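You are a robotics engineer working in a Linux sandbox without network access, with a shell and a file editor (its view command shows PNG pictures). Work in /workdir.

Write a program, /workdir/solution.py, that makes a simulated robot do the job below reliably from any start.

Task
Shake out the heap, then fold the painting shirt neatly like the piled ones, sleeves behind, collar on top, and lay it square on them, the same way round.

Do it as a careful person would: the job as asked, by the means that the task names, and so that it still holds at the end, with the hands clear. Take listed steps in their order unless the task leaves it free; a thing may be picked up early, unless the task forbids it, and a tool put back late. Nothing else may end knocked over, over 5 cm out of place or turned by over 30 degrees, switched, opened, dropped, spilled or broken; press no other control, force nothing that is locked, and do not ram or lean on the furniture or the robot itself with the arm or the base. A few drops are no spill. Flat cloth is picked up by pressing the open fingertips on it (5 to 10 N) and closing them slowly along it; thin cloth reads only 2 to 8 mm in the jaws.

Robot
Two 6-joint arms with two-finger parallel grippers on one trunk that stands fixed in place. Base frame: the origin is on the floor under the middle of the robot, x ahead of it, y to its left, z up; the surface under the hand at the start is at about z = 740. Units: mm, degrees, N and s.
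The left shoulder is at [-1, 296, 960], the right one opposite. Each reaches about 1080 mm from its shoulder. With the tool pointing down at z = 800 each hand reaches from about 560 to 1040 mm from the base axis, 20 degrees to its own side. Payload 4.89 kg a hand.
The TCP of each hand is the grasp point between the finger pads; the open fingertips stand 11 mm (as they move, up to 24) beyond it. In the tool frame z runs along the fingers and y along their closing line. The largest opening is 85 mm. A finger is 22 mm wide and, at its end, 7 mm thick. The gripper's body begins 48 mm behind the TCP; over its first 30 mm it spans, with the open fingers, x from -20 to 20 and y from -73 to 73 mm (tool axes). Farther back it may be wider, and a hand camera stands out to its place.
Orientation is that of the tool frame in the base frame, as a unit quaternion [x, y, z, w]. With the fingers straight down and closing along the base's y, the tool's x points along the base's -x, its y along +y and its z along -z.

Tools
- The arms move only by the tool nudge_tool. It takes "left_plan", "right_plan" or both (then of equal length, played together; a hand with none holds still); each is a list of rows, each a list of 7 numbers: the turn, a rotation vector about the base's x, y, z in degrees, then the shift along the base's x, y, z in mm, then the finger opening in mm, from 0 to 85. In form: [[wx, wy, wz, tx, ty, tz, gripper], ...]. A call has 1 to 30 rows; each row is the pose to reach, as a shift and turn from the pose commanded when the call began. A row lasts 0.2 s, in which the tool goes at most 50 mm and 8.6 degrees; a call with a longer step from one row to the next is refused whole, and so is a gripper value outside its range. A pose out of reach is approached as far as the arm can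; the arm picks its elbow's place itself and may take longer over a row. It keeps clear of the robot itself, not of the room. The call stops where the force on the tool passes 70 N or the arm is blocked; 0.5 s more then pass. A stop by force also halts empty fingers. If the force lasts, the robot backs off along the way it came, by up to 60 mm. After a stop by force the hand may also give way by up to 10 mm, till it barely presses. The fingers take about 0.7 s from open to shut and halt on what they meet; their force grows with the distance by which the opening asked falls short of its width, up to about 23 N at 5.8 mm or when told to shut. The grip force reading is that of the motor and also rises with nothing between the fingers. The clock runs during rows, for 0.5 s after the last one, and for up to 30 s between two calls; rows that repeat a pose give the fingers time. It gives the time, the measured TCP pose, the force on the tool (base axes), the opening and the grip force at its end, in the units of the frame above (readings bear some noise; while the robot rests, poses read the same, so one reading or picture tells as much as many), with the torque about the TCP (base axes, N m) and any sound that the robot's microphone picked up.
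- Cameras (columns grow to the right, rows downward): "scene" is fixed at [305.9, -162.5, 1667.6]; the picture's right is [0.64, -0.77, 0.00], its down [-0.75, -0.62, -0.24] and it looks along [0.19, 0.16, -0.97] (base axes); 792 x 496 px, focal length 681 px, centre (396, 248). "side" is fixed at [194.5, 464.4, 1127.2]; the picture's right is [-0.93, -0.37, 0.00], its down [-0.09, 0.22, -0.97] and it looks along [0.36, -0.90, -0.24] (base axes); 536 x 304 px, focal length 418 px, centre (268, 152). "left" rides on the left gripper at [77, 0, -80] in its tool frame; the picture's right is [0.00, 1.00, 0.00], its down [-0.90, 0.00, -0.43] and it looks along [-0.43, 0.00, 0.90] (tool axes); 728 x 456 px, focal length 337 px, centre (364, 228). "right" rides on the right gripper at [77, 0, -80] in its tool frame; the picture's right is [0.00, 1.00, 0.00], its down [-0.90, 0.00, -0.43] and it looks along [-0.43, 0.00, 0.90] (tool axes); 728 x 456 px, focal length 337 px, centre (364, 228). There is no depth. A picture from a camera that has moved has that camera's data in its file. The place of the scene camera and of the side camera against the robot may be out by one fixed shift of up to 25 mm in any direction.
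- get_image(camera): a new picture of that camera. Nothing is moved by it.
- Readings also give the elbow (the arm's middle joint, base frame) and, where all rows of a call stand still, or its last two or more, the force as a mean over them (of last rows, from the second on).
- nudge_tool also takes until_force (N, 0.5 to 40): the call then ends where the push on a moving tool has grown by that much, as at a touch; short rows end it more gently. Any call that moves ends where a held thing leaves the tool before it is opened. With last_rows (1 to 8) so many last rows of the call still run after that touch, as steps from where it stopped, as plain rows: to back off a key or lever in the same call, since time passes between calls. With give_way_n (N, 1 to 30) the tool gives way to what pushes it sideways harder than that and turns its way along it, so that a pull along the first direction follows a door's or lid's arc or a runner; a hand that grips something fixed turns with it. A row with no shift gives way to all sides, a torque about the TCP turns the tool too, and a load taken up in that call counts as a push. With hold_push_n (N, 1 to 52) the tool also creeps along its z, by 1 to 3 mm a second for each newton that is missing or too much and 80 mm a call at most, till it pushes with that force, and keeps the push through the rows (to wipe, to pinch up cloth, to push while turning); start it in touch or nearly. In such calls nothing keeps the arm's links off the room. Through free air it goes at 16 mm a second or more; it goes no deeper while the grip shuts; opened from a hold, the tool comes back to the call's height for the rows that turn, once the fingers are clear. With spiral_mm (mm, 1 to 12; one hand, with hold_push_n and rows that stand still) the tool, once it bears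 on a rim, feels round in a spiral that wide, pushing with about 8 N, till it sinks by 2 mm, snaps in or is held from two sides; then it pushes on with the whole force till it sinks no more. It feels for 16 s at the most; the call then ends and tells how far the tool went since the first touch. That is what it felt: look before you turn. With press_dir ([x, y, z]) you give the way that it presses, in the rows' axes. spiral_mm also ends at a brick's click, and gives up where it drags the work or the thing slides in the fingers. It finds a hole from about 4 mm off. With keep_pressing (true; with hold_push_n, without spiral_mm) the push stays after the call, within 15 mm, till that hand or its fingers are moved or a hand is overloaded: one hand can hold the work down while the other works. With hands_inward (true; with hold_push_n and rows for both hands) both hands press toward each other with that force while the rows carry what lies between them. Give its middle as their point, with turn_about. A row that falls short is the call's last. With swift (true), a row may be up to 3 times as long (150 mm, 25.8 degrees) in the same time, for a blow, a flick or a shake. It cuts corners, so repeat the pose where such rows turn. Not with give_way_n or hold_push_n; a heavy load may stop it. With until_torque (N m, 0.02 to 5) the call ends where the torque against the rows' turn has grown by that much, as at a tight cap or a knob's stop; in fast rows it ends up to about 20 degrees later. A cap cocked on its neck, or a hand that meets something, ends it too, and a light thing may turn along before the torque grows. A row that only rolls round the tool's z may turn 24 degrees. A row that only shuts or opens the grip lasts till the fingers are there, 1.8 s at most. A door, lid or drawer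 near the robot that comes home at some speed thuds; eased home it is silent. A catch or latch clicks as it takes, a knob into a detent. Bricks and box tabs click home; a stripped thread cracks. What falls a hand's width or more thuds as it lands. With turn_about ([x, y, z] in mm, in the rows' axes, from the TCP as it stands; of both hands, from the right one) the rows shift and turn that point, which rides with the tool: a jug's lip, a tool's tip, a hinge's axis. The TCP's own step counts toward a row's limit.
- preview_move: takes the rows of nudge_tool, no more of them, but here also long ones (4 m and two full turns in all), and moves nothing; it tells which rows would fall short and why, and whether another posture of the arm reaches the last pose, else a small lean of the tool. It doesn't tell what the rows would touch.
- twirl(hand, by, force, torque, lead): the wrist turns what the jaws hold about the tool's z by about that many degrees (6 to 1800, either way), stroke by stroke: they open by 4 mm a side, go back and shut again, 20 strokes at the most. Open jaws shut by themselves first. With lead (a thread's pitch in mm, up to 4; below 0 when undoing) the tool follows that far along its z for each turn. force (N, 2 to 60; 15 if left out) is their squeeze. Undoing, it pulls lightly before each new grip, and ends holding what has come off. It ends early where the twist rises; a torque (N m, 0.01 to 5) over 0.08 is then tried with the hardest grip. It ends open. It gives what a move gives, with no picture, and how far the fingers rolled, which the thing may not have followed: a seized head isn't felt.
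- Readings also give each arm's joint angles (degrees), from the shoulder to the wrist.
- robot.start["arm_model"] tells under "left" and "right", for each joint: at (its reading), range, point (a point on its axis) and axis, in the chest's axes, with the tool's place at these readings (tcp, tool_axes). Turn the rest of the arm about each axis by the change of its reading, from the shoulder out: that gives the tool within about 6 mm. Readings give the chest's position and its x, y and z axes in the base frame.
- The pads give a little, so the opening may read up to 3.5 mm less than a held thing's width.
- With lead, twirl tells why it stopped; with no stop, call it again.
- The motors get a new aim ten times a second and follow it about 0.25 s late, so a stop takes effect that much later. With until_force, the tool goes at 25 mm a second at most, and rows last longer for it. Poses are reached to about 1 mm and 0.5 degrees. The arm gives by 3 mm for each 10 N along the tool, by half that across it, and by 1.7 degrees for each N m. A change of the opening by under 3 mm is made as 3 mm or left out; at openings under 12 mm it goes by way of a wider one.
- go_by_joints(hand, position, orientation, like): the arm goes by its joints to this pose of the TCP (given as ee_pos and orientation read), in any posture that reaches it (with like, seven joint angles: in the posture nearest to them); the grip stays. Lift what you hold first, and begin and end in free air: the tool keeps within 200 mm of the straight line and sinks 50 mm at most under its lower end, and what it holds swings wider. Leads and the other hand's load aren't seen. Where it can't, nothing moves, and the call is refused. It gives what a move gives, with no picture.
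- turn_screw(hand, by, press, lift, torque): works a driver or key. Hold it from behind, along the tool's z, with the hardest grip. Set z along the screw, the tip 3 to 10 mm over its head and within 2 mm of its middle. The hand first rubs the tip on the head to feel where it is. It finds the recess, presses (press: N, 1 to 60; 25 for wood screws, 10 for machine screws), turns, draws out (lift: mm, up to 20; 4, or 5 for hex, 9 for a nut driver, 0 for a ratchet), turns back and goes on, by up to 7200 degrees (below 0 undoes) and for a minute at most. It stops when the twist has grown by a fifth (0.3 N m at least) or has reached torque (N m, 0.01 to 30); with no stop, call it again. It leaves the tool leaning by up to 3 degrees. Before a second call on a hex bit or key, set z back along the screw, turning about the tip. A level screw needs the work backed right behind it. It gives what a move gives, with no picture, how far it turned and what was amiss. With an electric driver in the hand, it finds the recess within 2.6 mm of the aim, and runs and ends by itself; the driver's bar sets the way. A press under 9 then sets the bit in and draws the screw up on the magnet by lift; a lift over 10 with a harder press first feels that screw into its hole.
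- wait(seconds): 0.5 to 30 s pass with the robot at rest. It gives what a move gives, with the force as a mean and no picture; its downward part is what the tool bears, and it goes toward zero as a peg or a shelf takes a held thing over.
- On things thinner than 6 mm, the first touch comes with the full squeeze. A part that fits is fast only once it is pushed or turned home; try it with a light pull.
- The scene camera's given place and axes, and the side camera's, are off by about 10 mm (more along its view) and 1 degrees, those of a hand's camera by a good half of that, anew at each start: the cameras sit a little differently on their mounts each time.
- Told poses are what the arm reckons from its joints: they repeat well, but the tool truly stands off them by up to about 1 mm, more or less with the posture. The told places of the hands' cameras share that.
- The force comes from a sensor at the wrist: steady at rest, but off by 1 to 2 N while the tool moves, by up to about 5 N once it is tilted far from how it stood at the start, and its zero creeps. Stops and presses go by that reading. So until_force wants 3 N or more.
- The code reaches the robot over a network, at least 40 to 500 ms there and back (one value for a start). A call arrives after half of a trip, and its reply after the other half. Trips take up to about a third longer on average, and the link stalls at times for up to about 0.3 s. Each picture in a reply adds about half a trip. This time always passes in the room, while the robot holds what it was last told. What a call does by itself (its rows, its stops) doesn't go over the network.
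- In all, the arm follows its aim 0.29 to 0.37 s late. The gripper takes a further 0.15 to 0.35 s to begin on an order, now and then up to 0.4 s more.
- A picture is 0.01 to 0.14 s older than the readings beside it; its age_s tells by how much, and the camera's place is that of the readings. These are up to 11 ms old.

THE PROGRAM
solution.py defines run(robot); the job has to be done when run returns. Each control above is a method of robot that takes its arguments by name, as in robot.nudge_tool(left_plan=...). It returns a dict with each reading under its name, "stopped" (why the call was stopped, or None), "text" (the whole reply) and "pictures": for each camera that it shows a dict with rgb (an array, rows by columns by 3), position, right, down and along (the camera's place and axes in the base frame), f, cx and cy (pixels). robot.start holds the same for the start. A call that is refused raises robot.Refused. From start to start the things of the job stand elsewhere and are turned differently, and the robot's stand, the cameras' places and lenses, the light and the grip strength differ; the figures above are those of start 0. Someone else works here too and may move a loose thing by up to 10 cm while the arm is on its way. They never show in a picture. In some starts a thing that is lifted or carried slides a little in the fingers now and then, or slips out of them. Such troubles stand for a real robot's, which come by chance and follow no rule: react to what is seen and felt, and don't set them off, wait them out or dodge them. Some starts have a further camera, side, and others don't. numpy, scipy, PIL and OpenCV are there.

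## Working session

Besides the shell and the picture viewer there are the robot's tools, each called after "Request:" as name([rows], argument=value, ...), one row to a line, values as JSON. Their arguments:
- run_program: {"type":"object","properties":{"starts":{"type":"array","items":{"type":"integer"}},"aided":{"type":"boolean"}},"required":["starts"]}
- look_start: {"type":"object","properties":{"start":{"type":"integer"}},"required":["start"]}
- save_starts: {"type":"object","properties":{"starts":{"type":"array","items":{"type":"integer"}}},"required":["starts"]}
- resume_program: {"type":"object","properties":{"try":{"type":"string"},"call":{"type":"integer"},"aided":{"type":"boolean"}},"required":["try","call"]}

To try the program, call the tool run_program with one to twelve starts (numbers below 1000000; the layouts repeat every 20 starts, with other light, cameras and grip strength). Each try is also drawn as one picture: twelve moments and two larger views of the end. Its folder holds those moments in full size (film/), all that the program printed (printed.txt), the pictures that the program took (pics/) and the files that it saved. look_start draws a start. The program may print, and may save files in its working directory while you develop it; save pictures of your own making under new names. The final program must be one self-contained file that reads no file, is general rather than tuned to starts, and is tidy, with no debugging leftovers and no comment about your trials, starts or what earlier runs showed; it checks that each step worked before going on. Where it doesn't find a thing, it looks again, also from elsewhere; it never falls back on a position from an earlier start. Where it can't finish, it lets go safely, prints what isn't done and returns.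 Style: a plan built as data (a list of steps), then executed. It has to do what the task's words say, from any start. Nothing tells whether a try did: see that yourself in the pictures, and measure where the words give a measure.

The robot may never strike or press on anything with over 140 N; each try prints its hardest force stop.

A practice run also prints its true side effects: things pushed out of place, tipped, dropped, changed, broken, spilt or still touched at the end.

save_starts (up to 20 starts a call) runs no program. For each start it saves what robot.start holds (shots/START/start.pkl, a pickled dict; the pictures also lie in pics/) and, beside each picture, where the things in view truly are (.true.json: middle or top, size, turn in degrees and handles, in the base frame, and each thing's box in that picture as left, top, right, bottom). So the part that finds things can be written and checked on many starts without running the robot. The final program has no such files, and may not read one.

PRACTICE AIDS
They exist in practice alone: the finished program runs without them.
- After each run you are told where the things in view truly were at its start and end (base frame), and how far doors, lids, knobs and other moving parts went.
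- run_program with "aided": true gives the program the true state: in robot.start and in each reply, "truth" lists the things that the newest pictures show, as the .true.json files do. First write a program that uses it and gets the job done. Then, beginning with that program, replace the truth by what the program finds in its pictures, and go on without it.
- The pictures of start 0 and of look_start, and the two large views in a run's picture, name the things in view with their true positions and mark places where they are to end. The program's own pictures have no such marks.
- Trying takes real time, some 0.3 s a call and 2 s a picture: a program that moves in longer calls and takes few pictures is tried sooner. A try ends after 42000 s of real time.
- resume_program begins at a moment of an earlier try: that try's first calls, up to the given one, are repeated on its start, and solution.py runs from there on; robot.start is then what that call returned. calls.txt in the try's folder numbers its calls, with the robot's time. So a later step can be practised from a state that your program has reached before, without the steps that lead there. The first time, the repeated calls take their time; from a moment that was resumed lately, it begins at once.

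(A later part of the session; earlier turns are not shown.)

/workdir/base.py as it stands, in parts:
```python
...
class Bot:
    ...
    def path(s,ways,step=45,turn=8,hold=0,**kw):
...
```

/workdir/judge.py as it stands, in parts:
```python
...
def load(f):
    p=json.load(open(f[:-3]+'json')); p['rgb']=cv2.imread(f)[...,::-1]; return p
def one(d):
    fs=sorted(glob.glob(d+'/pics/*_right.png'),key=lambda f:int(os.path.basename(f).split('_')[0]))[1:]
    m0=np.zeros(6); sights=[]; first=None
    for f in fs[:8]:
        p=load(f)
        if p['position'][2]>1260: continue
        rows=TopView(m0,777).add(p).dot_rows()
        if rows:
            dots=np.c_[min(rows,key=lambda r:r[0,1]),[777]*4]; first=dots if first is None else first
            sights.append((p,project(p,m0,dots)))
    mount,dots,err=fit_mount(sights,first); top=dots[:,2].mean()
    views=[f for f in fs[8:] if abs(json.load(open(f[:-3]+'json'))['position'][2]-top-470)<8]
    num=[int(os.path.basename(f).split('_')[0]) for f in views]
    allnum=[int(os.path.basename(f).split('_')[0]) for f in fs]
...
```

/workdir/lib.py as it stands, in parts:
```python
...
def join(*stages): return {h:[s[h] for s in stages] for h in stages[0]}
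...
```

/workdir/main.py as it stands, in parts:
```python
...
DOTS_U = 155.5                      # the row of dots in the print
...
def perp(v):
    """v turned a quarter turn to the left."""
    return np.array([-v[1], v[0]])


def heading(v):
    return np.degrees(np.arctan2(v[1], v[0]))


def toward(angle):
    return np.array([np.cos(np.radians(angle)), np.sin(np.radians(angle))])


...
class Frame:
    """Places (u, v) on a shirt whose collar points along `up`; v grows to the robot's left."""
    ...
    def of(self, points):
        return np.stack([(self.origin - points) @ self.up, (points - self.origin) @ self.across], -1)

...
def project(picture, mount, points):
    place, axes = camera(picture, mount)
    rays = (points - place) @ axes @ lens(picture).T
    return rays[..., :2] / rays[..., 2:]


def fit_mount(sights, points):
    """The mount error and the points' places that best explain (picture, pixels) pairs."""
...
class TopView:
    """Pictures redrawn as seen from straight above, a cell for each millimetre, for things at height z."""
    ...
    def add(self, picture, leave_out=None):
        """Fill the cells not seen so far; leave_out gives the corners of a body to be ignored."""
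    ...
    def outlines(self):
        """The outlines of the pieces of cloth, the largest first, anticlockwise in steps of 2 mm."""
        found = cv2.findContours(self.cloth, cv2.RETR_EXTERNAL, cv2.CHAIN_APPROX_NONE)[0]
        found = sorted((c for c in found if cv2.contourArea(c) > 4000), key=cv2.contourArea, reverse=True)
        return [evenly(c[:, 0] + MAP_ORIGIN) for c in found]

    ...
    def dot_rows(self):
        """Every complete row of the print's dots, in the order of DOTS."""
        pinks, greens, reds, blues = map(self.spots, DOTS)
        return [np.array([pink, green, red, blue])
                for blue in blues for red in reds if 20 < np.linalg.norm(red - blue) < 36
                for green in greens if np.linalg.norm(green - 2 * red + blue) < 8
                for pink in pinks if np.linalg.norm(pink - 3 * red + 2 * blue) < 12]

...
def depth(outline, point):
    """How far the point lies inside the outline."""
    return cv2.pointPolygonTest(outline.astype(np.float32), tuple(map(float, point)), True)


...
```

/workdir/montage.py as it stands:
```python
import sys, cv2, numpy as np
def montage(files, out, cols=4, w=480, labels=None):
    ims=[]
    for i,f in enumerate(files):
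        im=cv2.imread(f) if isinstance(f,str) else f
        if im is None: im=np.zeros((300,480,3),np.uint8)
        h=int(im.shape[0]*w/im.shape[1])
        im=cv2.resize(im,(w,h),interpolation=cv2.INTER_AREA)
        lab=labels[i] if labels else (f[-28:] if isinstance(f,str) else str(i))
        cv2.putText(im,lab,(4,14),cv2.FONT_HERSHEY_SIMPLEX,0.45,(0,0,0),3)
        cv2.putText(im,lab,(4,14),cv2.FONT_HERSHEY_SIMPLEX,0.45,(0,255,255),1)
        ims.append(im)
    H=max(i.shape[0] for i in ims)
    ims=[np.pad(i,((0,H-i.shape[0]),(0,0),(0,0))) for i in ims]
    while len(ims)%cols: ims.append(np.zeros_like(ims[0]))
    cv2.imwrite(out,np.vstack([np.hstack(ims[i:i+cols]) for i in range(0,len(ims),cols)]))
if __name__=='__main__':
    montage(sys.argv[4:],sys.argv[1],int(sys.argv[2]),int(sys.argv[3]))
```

View /workdir/tmp/m_037.png

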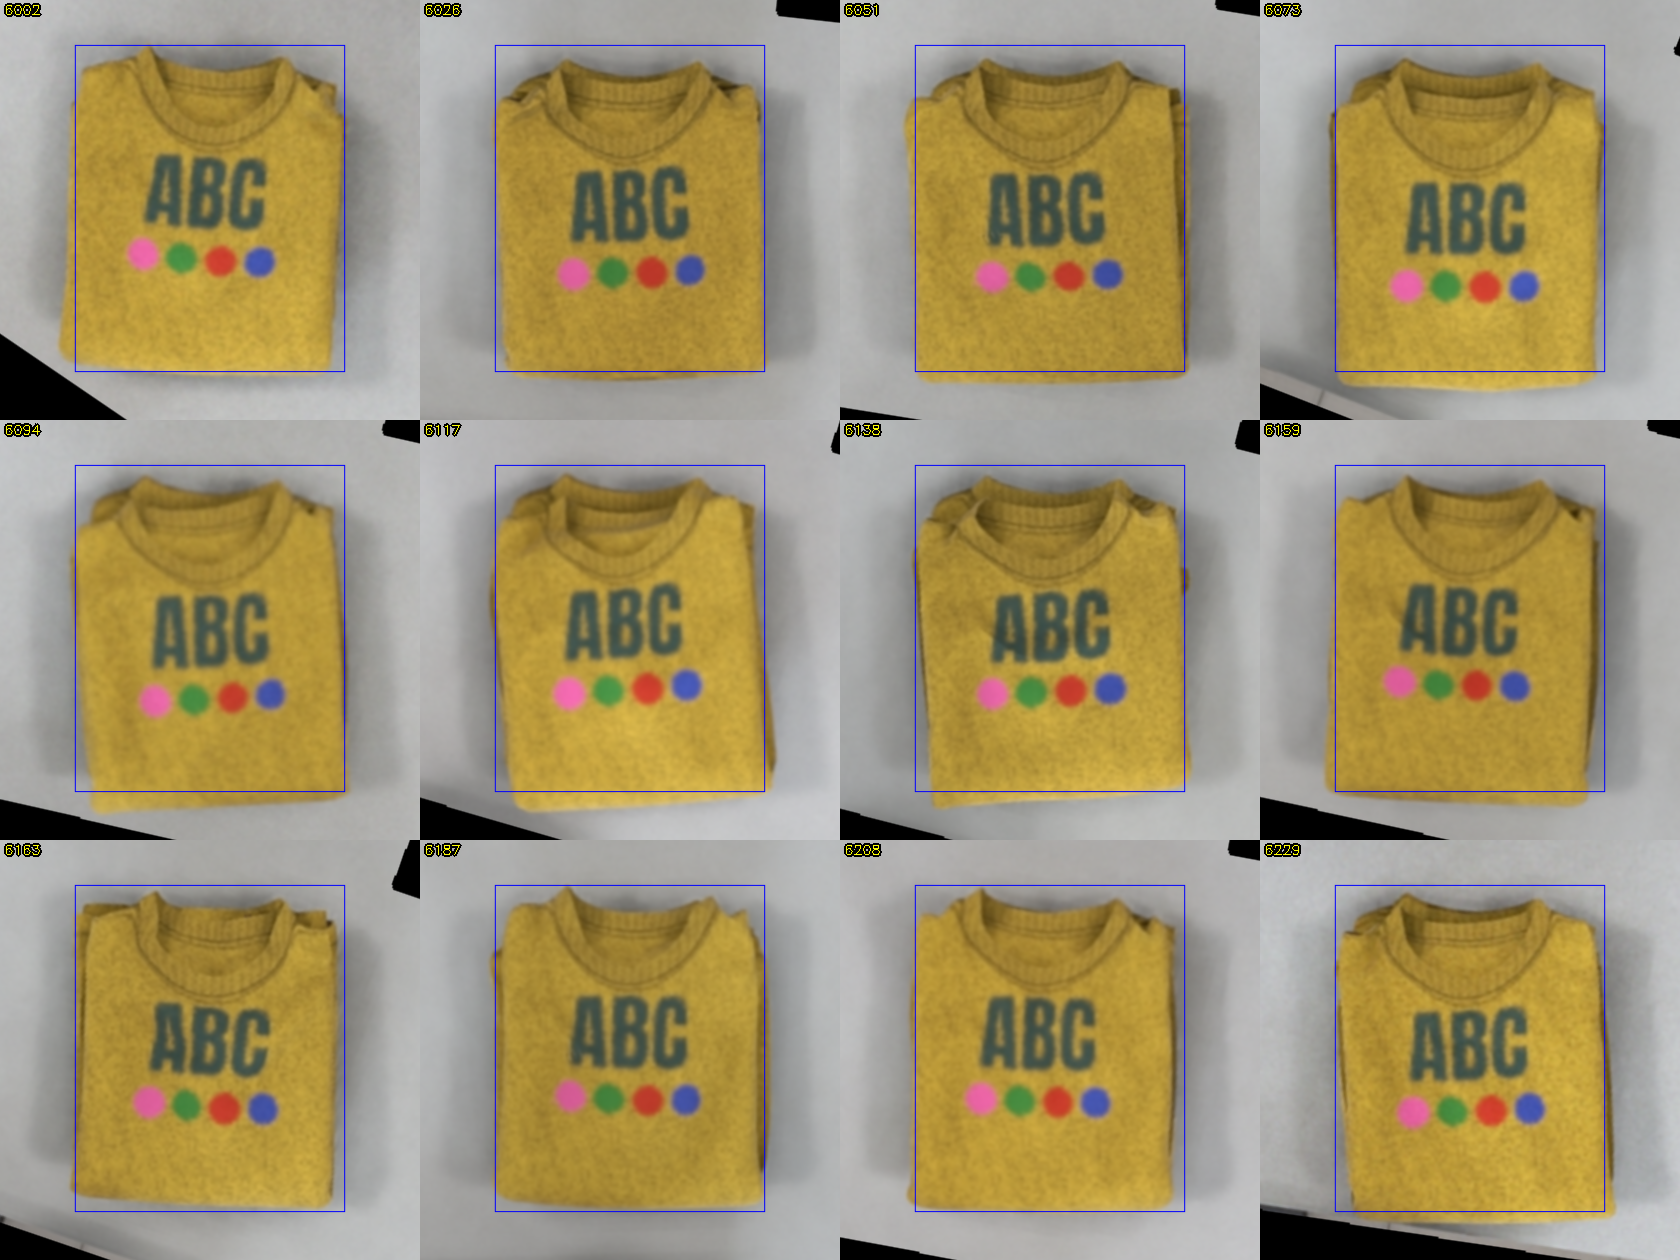

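View /workdir/tmp/m.png

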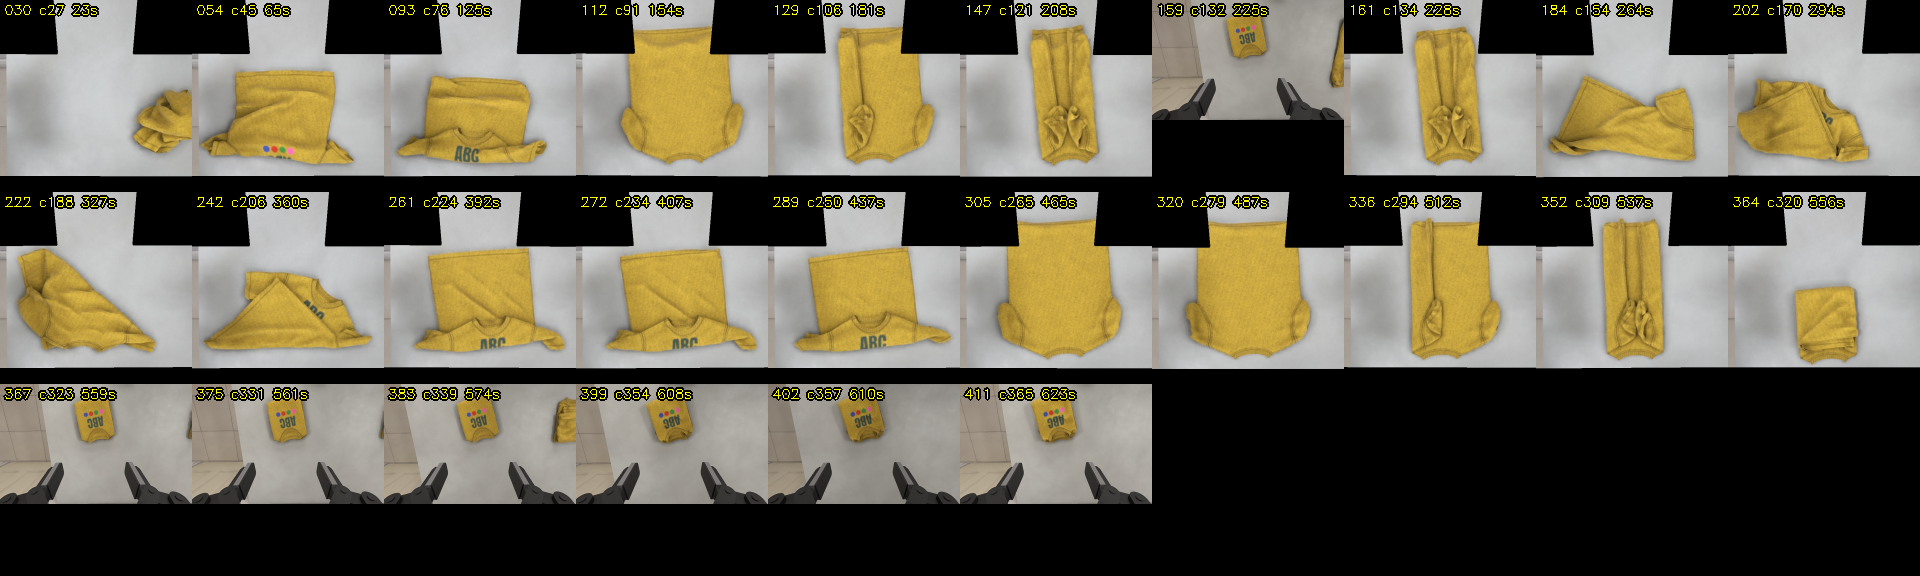

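```bash
cd /workdir && python3 - <<'EOF'
import glob,cv2,numpy as np
from montage import montage
ds=sorted(glob.glob('runs/037_*'))
ims=[np.ascontiguousarray(cv2.imread(d+'/film.png')[600:1000,200:640]) for d in ds]
montage(ims,'tmp/m.png',4,440,[d[-4:] for d in ds])
EOF
cmp solution.py tmp/final.py && wc -l solution.py; for d in runs/037_*; do echo -n "${d##*start}:$(tail -8 $d/calls.txt | grep -c nudge) "; done
```

```text
1087 solution.py
6002:6 6026:6 6051:6 6073:6 6094:6 6117:6 6138:6 6159:6 6163:6 6187:6 6208:6 6229:6 
```

View /workdir/tmp/m.png

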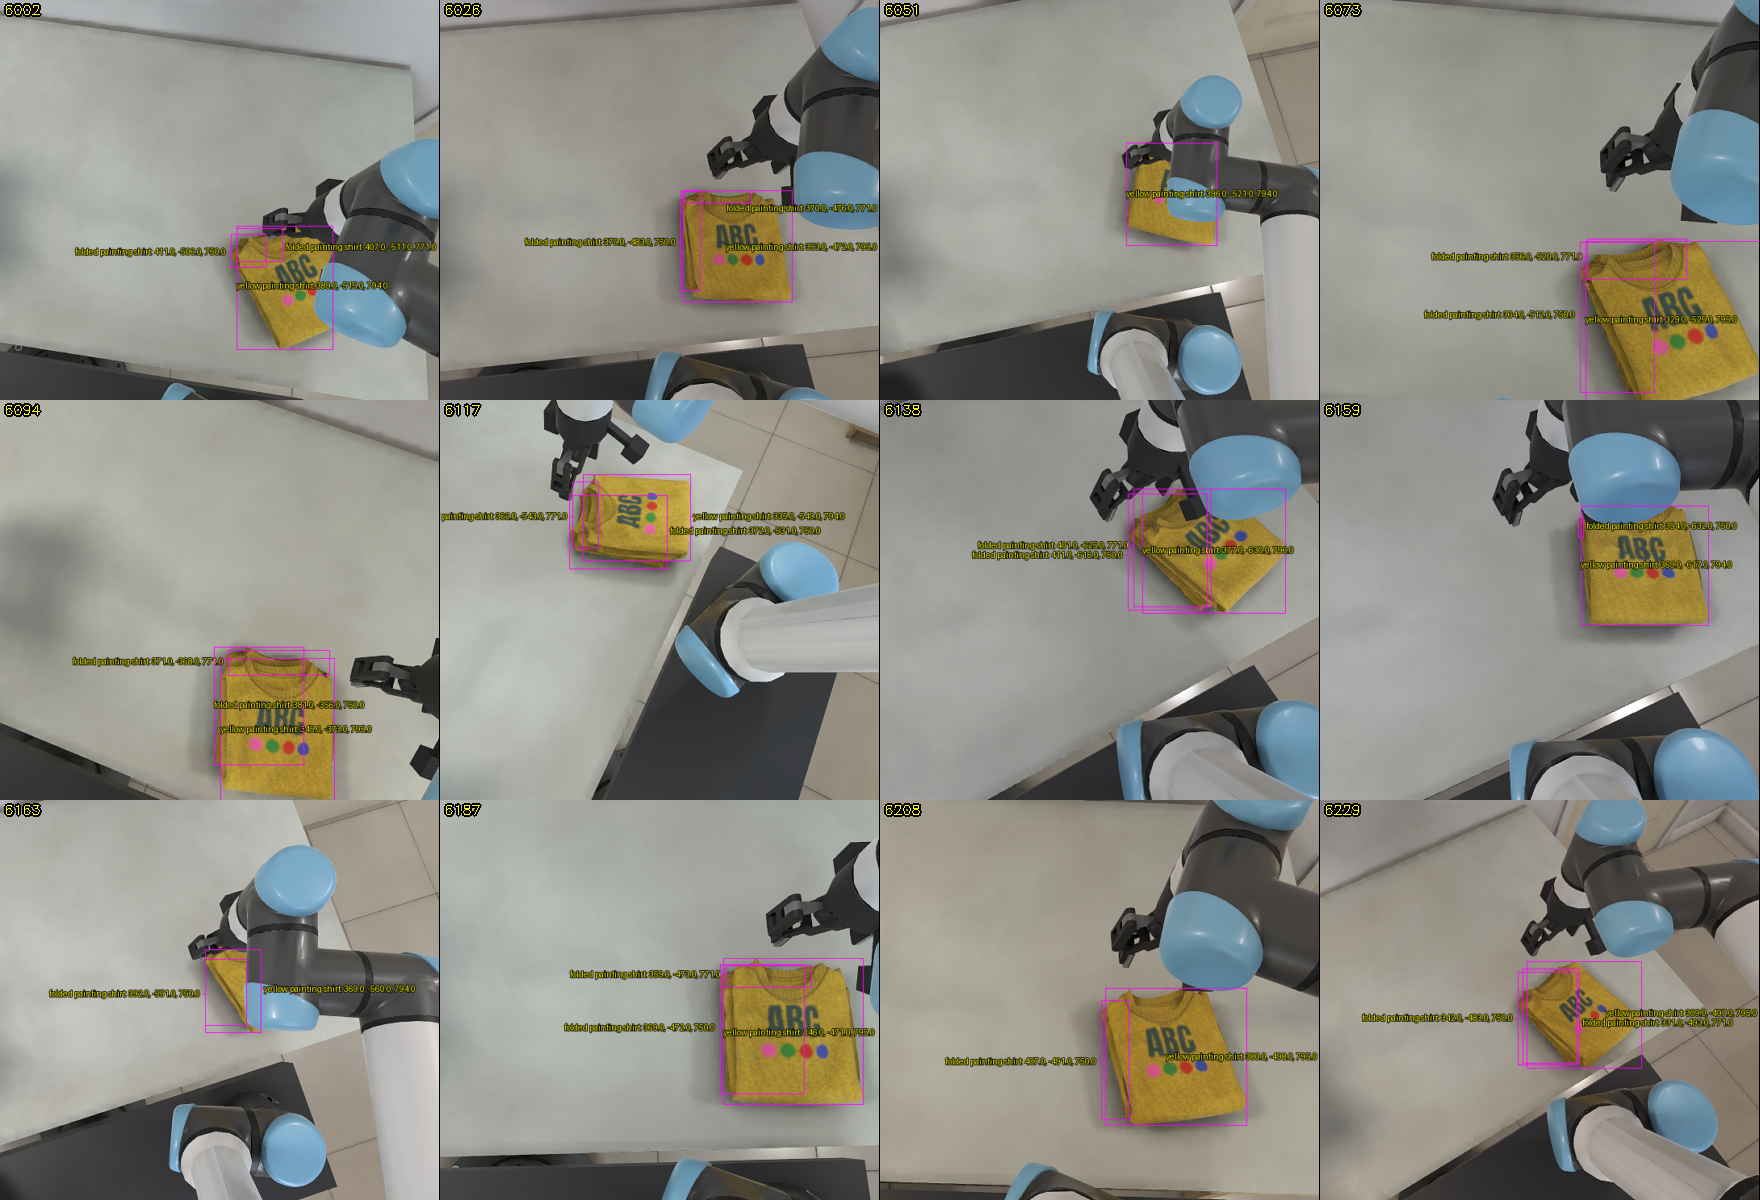

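```bash
cd /workdir && cat > t_truth.py <<'EOF'
from judge import *
T={ # start: pile middle at start, turn, pile middle at end, turn, top edge middle at end
6002:((403,-513),-56,(407,-511),-56,(486,-459)),6026:((372,-481),-102,(370,-476),-98,(460,-482)),
6051:((405,-538),-121,(415,-534),-118,(496,-569)),6073:((356,-520),-69,(356,-520),-69,(428,-487)),
6094:((369,-368),-78,(371,-368),-78,(452,-345)),6117:((358,-544),-75,(362,-543),-74,(437,-516)),
6138:((400,-629),-80,(401,-625),-81,(483,-604)),6159:((374,-635),-118,(387,-634),-114,(469,-670)),
6163:((382,-561),-75,(382,-561),-76,(467,-540)),6187:((356,-473),-92,(359,-473),-92,(456,-478)),
6208:((394,-504),-80,(396,-503),-80,(489,-480)),6229:((329,-493),-82,(331,-493),-82,(418,-474))}
def go(n):
    d=f'keep/037_start{n}'
    fs=sorted(glob.glob(d+'/pics/*_right.png'),key=lambda f:int(os.path.basename(f).split('_')[0]))[1:]
    m0=np.zeros(6); sights=[]; first=None
    for f in fs[:8]:
        p=load(f)
        if p['position'][2]>1260: continue
        rows=TopView(m0,777).add(p).dot_rows()
        if rows:
            dots=np.c_[min(rows,key=lambda r:r[0,1]),[777]*4]; first=dots if first is None else first
            sights.append((p,project(p,m0,dots)))
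    mount,dots,err=fit_mount(sights,first); top=dots[:,2].mean()
    f=next(f for f in fs[8:] if abs(json.load(open(f[:-3]+'json'))['position'][2]-top-470)<8)
    v=TopView(mount,top).add(load(f)); r=min(v.dot_rows(),key=lambda r:r[0,1])
    up=toward(heading(r[3]-r[0])+90); fr=Frame(r.mean(0)+up*DOTS_U,up)
    U,V=fr.of(max(v.outlines(),key=lambda o:depth(o,r.mean(0)))).T
    a,ta,b,tb,e=T[n]; upb=toward(tb+90)
    return f"{n} top {top:.0f} true middle in my frame {fr.of(np.array(a,float)).round(0)} turn {heading(up)-ta-90:+.1f} bare u {U.min():.0f}..{U.max():.0f} neck {U[abs(V)<8].min():.0f} v {V.min():.0f}..{V.max():.0f} | shirt neck true u {114.5-np.subtract(e,b)@upb:.0f} v {np.subtract(e,b)@perp(upb):.0f}"
with Pool(2) as p: print('\n'.join(p.map(go,list(T))))
EOF
python3 t_truth.py; python3 -c "
import json,glob
print(json.dumps(json.load(open(sorted(glob.glob('shots/0/pics/*scene*.true.json'))[0])))[:1500])"
```

```text
6002 top 775 true middle in my frame [115.  -3.] turn +0.3 bare u 5..224 neck 16 v -91..88 | shirt neck true u 20 v -1
6026 top 775 true middle in my frame [114.  -2.] turn +0.9 bare u 5..224 neck 17 v -91..88 | shirt neck true u 25 v 7
6051 top 775 true middle in my frame [115.  -3.] turn +1.1 bare u 5..225 neck 16 v -91..88 | shirt neck true u 27 v 7
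6073 top 775 true middle in my frame [114.  -2.] turn +0.3 bare u 5..224 neck 17 v -91..88 | shirt neck true u 35 v 5
6094 top 775 true middle in my frame [114.  -3.] turn +0.6 bare u 6..224 neck 17 v -91..88 | shirt neck true u 30 v 6
6117 top 775 true middle in my frame [115.  -2.] turn +1.1 bare u 6..224 neck 17 v -91..88 | shirt neck true u 35 v 5
6138 top 775 true middle in my frame [114.  -2.] turn +1.1 bare u 5..224 neck 16 v -91..88 | shirt neck true u 30 v 8
6159 top 775 true middle in my frame [115.  -1.] turn +0.8 bare u 6..224 neck 17 v -91..88 | shirt neck true u 25 v 0
6163 top 775 true middle in my frame [114.  -3.] turn +0.5 bare u 5..224 neck 17 v -91..88 | shirt neck true u 27 v -0
6187 top 775 true middle in my frame [115.  -1.] turn +0.6 bare u 6..225 neck 17 v -91..88 | shirt neck true u 17 v -2
6208 top 775 true middle in my frame [114.  -2.] turn +0.4 bare u 5..224 neck 17 v -91..88 | shirt neck true u 19 v 7
6229 top 774 true middle in my frame [115.  -1.] turn +0.1 bare u 4..224 neck 15 v -91..88 | shirt neck true u 26 v 7
{"time_s": 0.0, "things": [{"name": "yellow painting shirt", "centre": [467.0, -179.0, 772.0], "corners": [[368.0, -135.0, 742.0], [538.0, -278.0, 744.0], [568.0, -230.0, 744.0], [419.0, -62.0, 748.0]], "top_z": 851.0, "own_corners": [[546.0, -174.0, 741.0], [474.0, -183.0, 741.0], [418.0, -81.0, 741.0], [522.0, -256.0, 741.0]], "lies_open": 0.2, "neck": [383.0, -157.0, 745.0], "box": [384, 263, 564, 386]}, {"name": "folded painting shirt", "centre": [446.0, -648.0, 771.0], "size": [189.0, 229.0, 21.0], "yaw": -104.0, "tilt": 0, "foot_top_z": [761.0, 782.0]}, {"name": "folded painting shirt", "centre": [456.0, -648.0, 750.0], "size": [189.0, 229.0, 21.0], "yaw": -107.0, "tilt": 0, "foot_top_z": [738.0, 762.0]}]}
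```

```bash
cd /workdir && python3 - <<'EOF'
import cv2,numpy as np
out=[]
for n in (6073,6187):
    for k in 'bs':
        im=cv2.imread(f'tmp/{k}{n}.png'); cv2.rectangle(im,(int(80.5/.7),int(60/.7)),(int(269.5/.7),int(289/.7)),(255,0,0),1); out.append(im[30:-30,30:-30])
top=np.hstack(out)
import glob
fs=sorted(glob.glob('keep/037_start6073/pics/*_right.png'))
a=[cv2.resize(cv2.imread(f),(880,551)) for f in (fs[3],fs[8])]
cv2.imwrite('tmp/m.png',np.vstack([top,np.hstack(a)]))
EOF
python3 - <<'EOF'
import json,glob
for n in range(20):
    t=json.load(open(sorted(glob.glob(f'/workdir/shots/{n}/pics/*scene*.true.json'))[0]))['things']
    print(n,[(x['size'],x['yaw'],x['foot_top_z']) for x in t if x['name'].startswith('folded')])
EOF
grep -h -A1 'flat?' runs/031_start96/log.txt | head; grep -h truth runs/031_start96/log.txt | sed -n 3,12p; grep -h edges runs/031_start96/log.txt
```

```text
0 [([189.0, 229.0, 21.0], -104.0, [761.0, 782.0]), ([189.0, 229.0, 21.0], -107.0, [738.0, 762.0])]
1 [([189.0, 229.0, 21.0], -74.0, [761.0, 782.0]), ([189.0, 229.0, 21.0], -77.0, [738.0, 762.0])]
2 [([189.0, 229.0, 21.0], -56.0, [761.0, 782.0]), ([189.0, 229.0, 21.0], -59.0, [738.0, 762.0])]
3 [([189.0, 229.0, 21.0], -75.0, [761.0, 782.0]), ([189.0, 229.0, 21.0], -78.0, [738.0, 762.0])]
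4 [([189.0, 229.0, 21.0], -85.0, [761.0, 782.0]), ([189.0, 229.0, 21.0], -87.0, [738.0, 762.0])]
5 [([189.0, 229.0, 21.0], -114.0, [761.0, 782.0]), ([189.0, 229.0, 21.0], -117.0, [738.0, 762.0])]
6 [([189.0, 229.0, 21.0], -102.0, [761.0, 782.0]), ([189.0, 229.0, 21.0], -104.0, [738.0, 762.0])]
7 [([189.0, 229.0, 21.0], -92.0, [761.0, 782.0]), ([189.0, 229.0, 21.0], -95.0, [738.0, 762.0])]
8 [([189.0, 229.0, 21.0], -80.0, [761.0, 782.0]), ([189.0, 229.0, 21.0], -83.0, [738.0, 762.0])]
9 [([189.0, 229.0, 21.0], -82.0, [761.0, 782.0]), ([189.0, 229.0, 21.0], -85.0, [738.0, 762.0])]
10 [([189.0, 229.0, 21.0], -105.0, [761.0, 782.0]), ([189.0, 229.0, 21.0], -108.0, [738.0, 762.0])]
11 [([189.0, 229.0, 21.0], -121.0, [761.0, 782.0]), ([189.0, 229.0, 21.0], -123.0, [738.0, 762.0])]
12 [([189.0, 229.0, 21.0], -95.0, [761.0, 782.0]), ([189.0, 229.0, 21.0], -98.0, [738.0, 762.0])]
13 [([189.0, 229.0, 21.0], -69.0, [761.0, 782.0]), ([189.0, 229.0, 21.0], -72.0, [738.0, 762.0])]
14 [([189.0, 229.0, 21.0], -78.0, [761.0, 782.0]), ([189.0, 229.0, 21.0], -81.0, [738.0, 762.0])]
15 [([189.0, 229.0, 21.0], -80.0, [761.0, 782.0]), ([189.0, 229.0, 21.0], -82.0, [738.0, 762.0])]
16 [([189.0, 229.0, 21.0], -98.0, [761.0, 782.0]), ([189.0, 229.0, 21.0], -101.0, [738.0, 762.0])]
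17 [([189.0, 229.0, 21.0], -75.0, [761.0, 782.0]), ([189.0, 229.0, 21.0], -77.0, [738.0, 762.0])]
18 [([189.0, 229.0, 21.0], -80.0, [761.0, 782.0]), ([189.0, 229.0, 21.0], -82.0, [738.0, 762.0])]
19 [([189.0, 229.0, 21.0], -118.0, [761.0, 782.0]), ([189.0, 229.0, 21.0], -120.0, [738.0, 762.0])]
   flat? [288.0, -5.2] -179.6 179.9 433.0 156.1 163.7 [207.1, 193.5]
== fold in the left side 144.1
   truth [[641, -121, 742], [467, 153, 745], [292, -11, 748], [736, -13, 747]] [521, 46, 763] 0.4 776.0
   truth [[532, 152, 744], [552, -150, 742], [348, -242, 748], [305, 203, 743]] [375, -15, 746] 0.6 773.0
   truth [[723, 157, 746], [724, -156, 752], [424, -153, 747], [421, 154, 744]] [299, -4, 742] 0.9 768.0
   truth [[723, 157, 746], [724, -156, 752], [424, -153, 747], [421, 154, 744]] [299, -4, 742] 0.9 768.0
   truth [[724, 34, 751], [717, -154, 752], [420, -149, 747], [424, 38, 762]] [298, 7, 742] 0.7 782.0
   truth [[724, 34, 751], [717, -154, 752], [420, -149, 747], [424, 38, 762]] [298, 7, 742] 0.7 782.0
   truth [[720, 32, 751], [715, -30, 762], [418, -50, 757], [417, 33, 762]] [295, -7, 742] 0.5 777.0
   truth [[302, 31, 747], [306, -41, 745], [406, -52, 754], [409, 31, 759]] [289, -8, 742] 0.3 777.0
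   truth [[302, 31, 747], [306, -41, 745], [406, -52, 754], [409, 31, 759]] [289, -8, 742] 0.3 777.0
   truth [[302, 31, 747], [306, -41, 745], [406, -52, 754], [409, 31, 759]] [289, -8, 742] 0.3 777.0
   edges [[86, 86, 86, 87, 87, 88, 89, 88, 89, 87, 87, 87, 87]]
   edges [[86, 87, 87, 87, 87, 89, 90, 90, 90, 89, 89, 90, 89], [86, 87, 88, 87, 86, 86, 88, 89, 90, 89, 89, 89, 89]]
   edges [[92, 93, 93, 93, 93, 93], [94, 93, 94, 94, 93, 93]]Traceback (most recent call last):
  File "<stdin>", line 10, in <module>
    return _nx.concatenate(arrs, 0, dtype=dtype, casting=casting)
           ~~~~~~~~~~~~~~~^^^^^^^^^^^^^^^^^^^^^^^^^^^^^^^^^^^^^^^
ValueError: all the input array dimensions except for the concatenation axis must match exactly, but along dimension 1, the array at index 0 has size 1764 and the array at index 1 has size 1760
```

View /workdir/tmp/m.png

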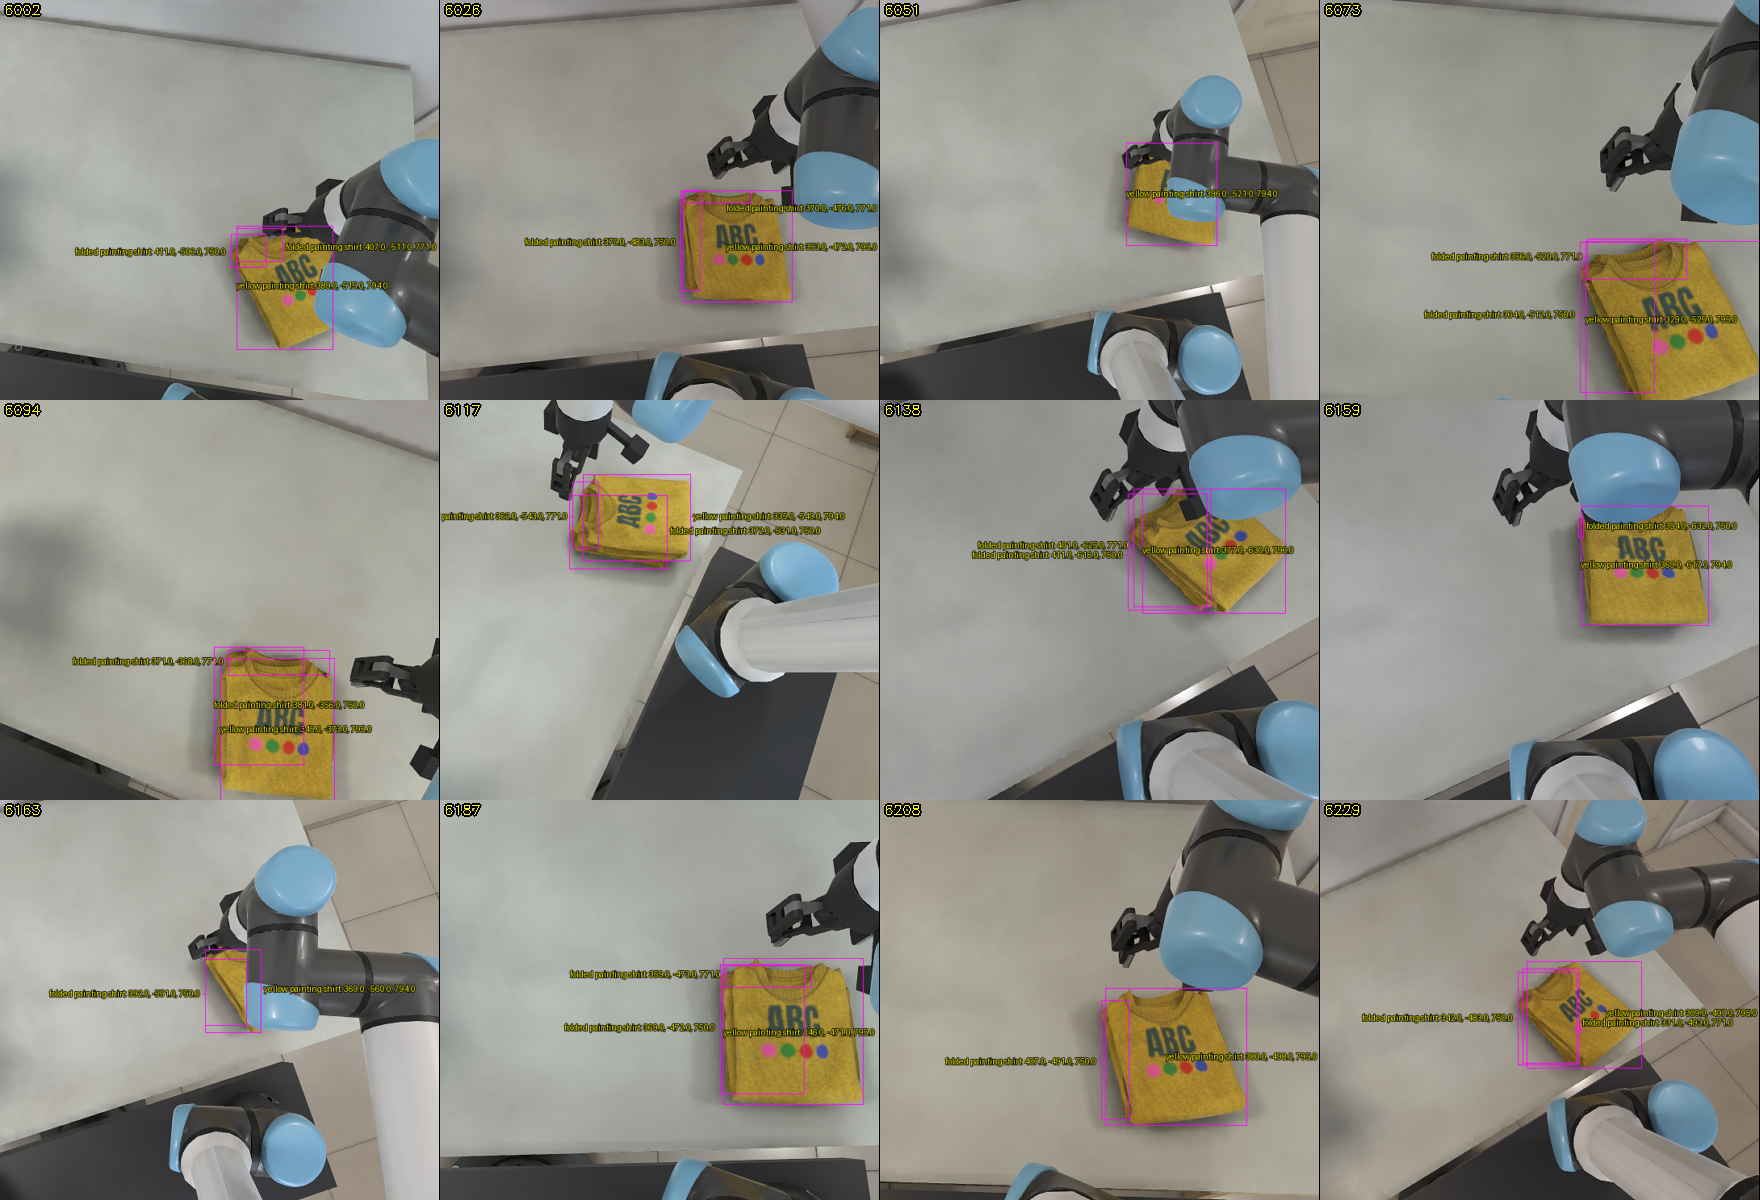

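```bash
cd /workdir && python3 - <<'EOF'
import cv2,numpy as np
out=[]
for n in (6073,6187):
    for k in 'bs':
        im=cv2.imread(f'tmp/{k}{n}.png'); cv2.rectangle(im,(int(80.5/.7),int(60/.7)),(int(269.5/.7),int(289/.7)),(255,0,0),1); out.append(im[50:-50,70:-70])
cv2.imwrite('tmp/m2.png',np.hstack(out))
EOF
```

```text
(no output)
```

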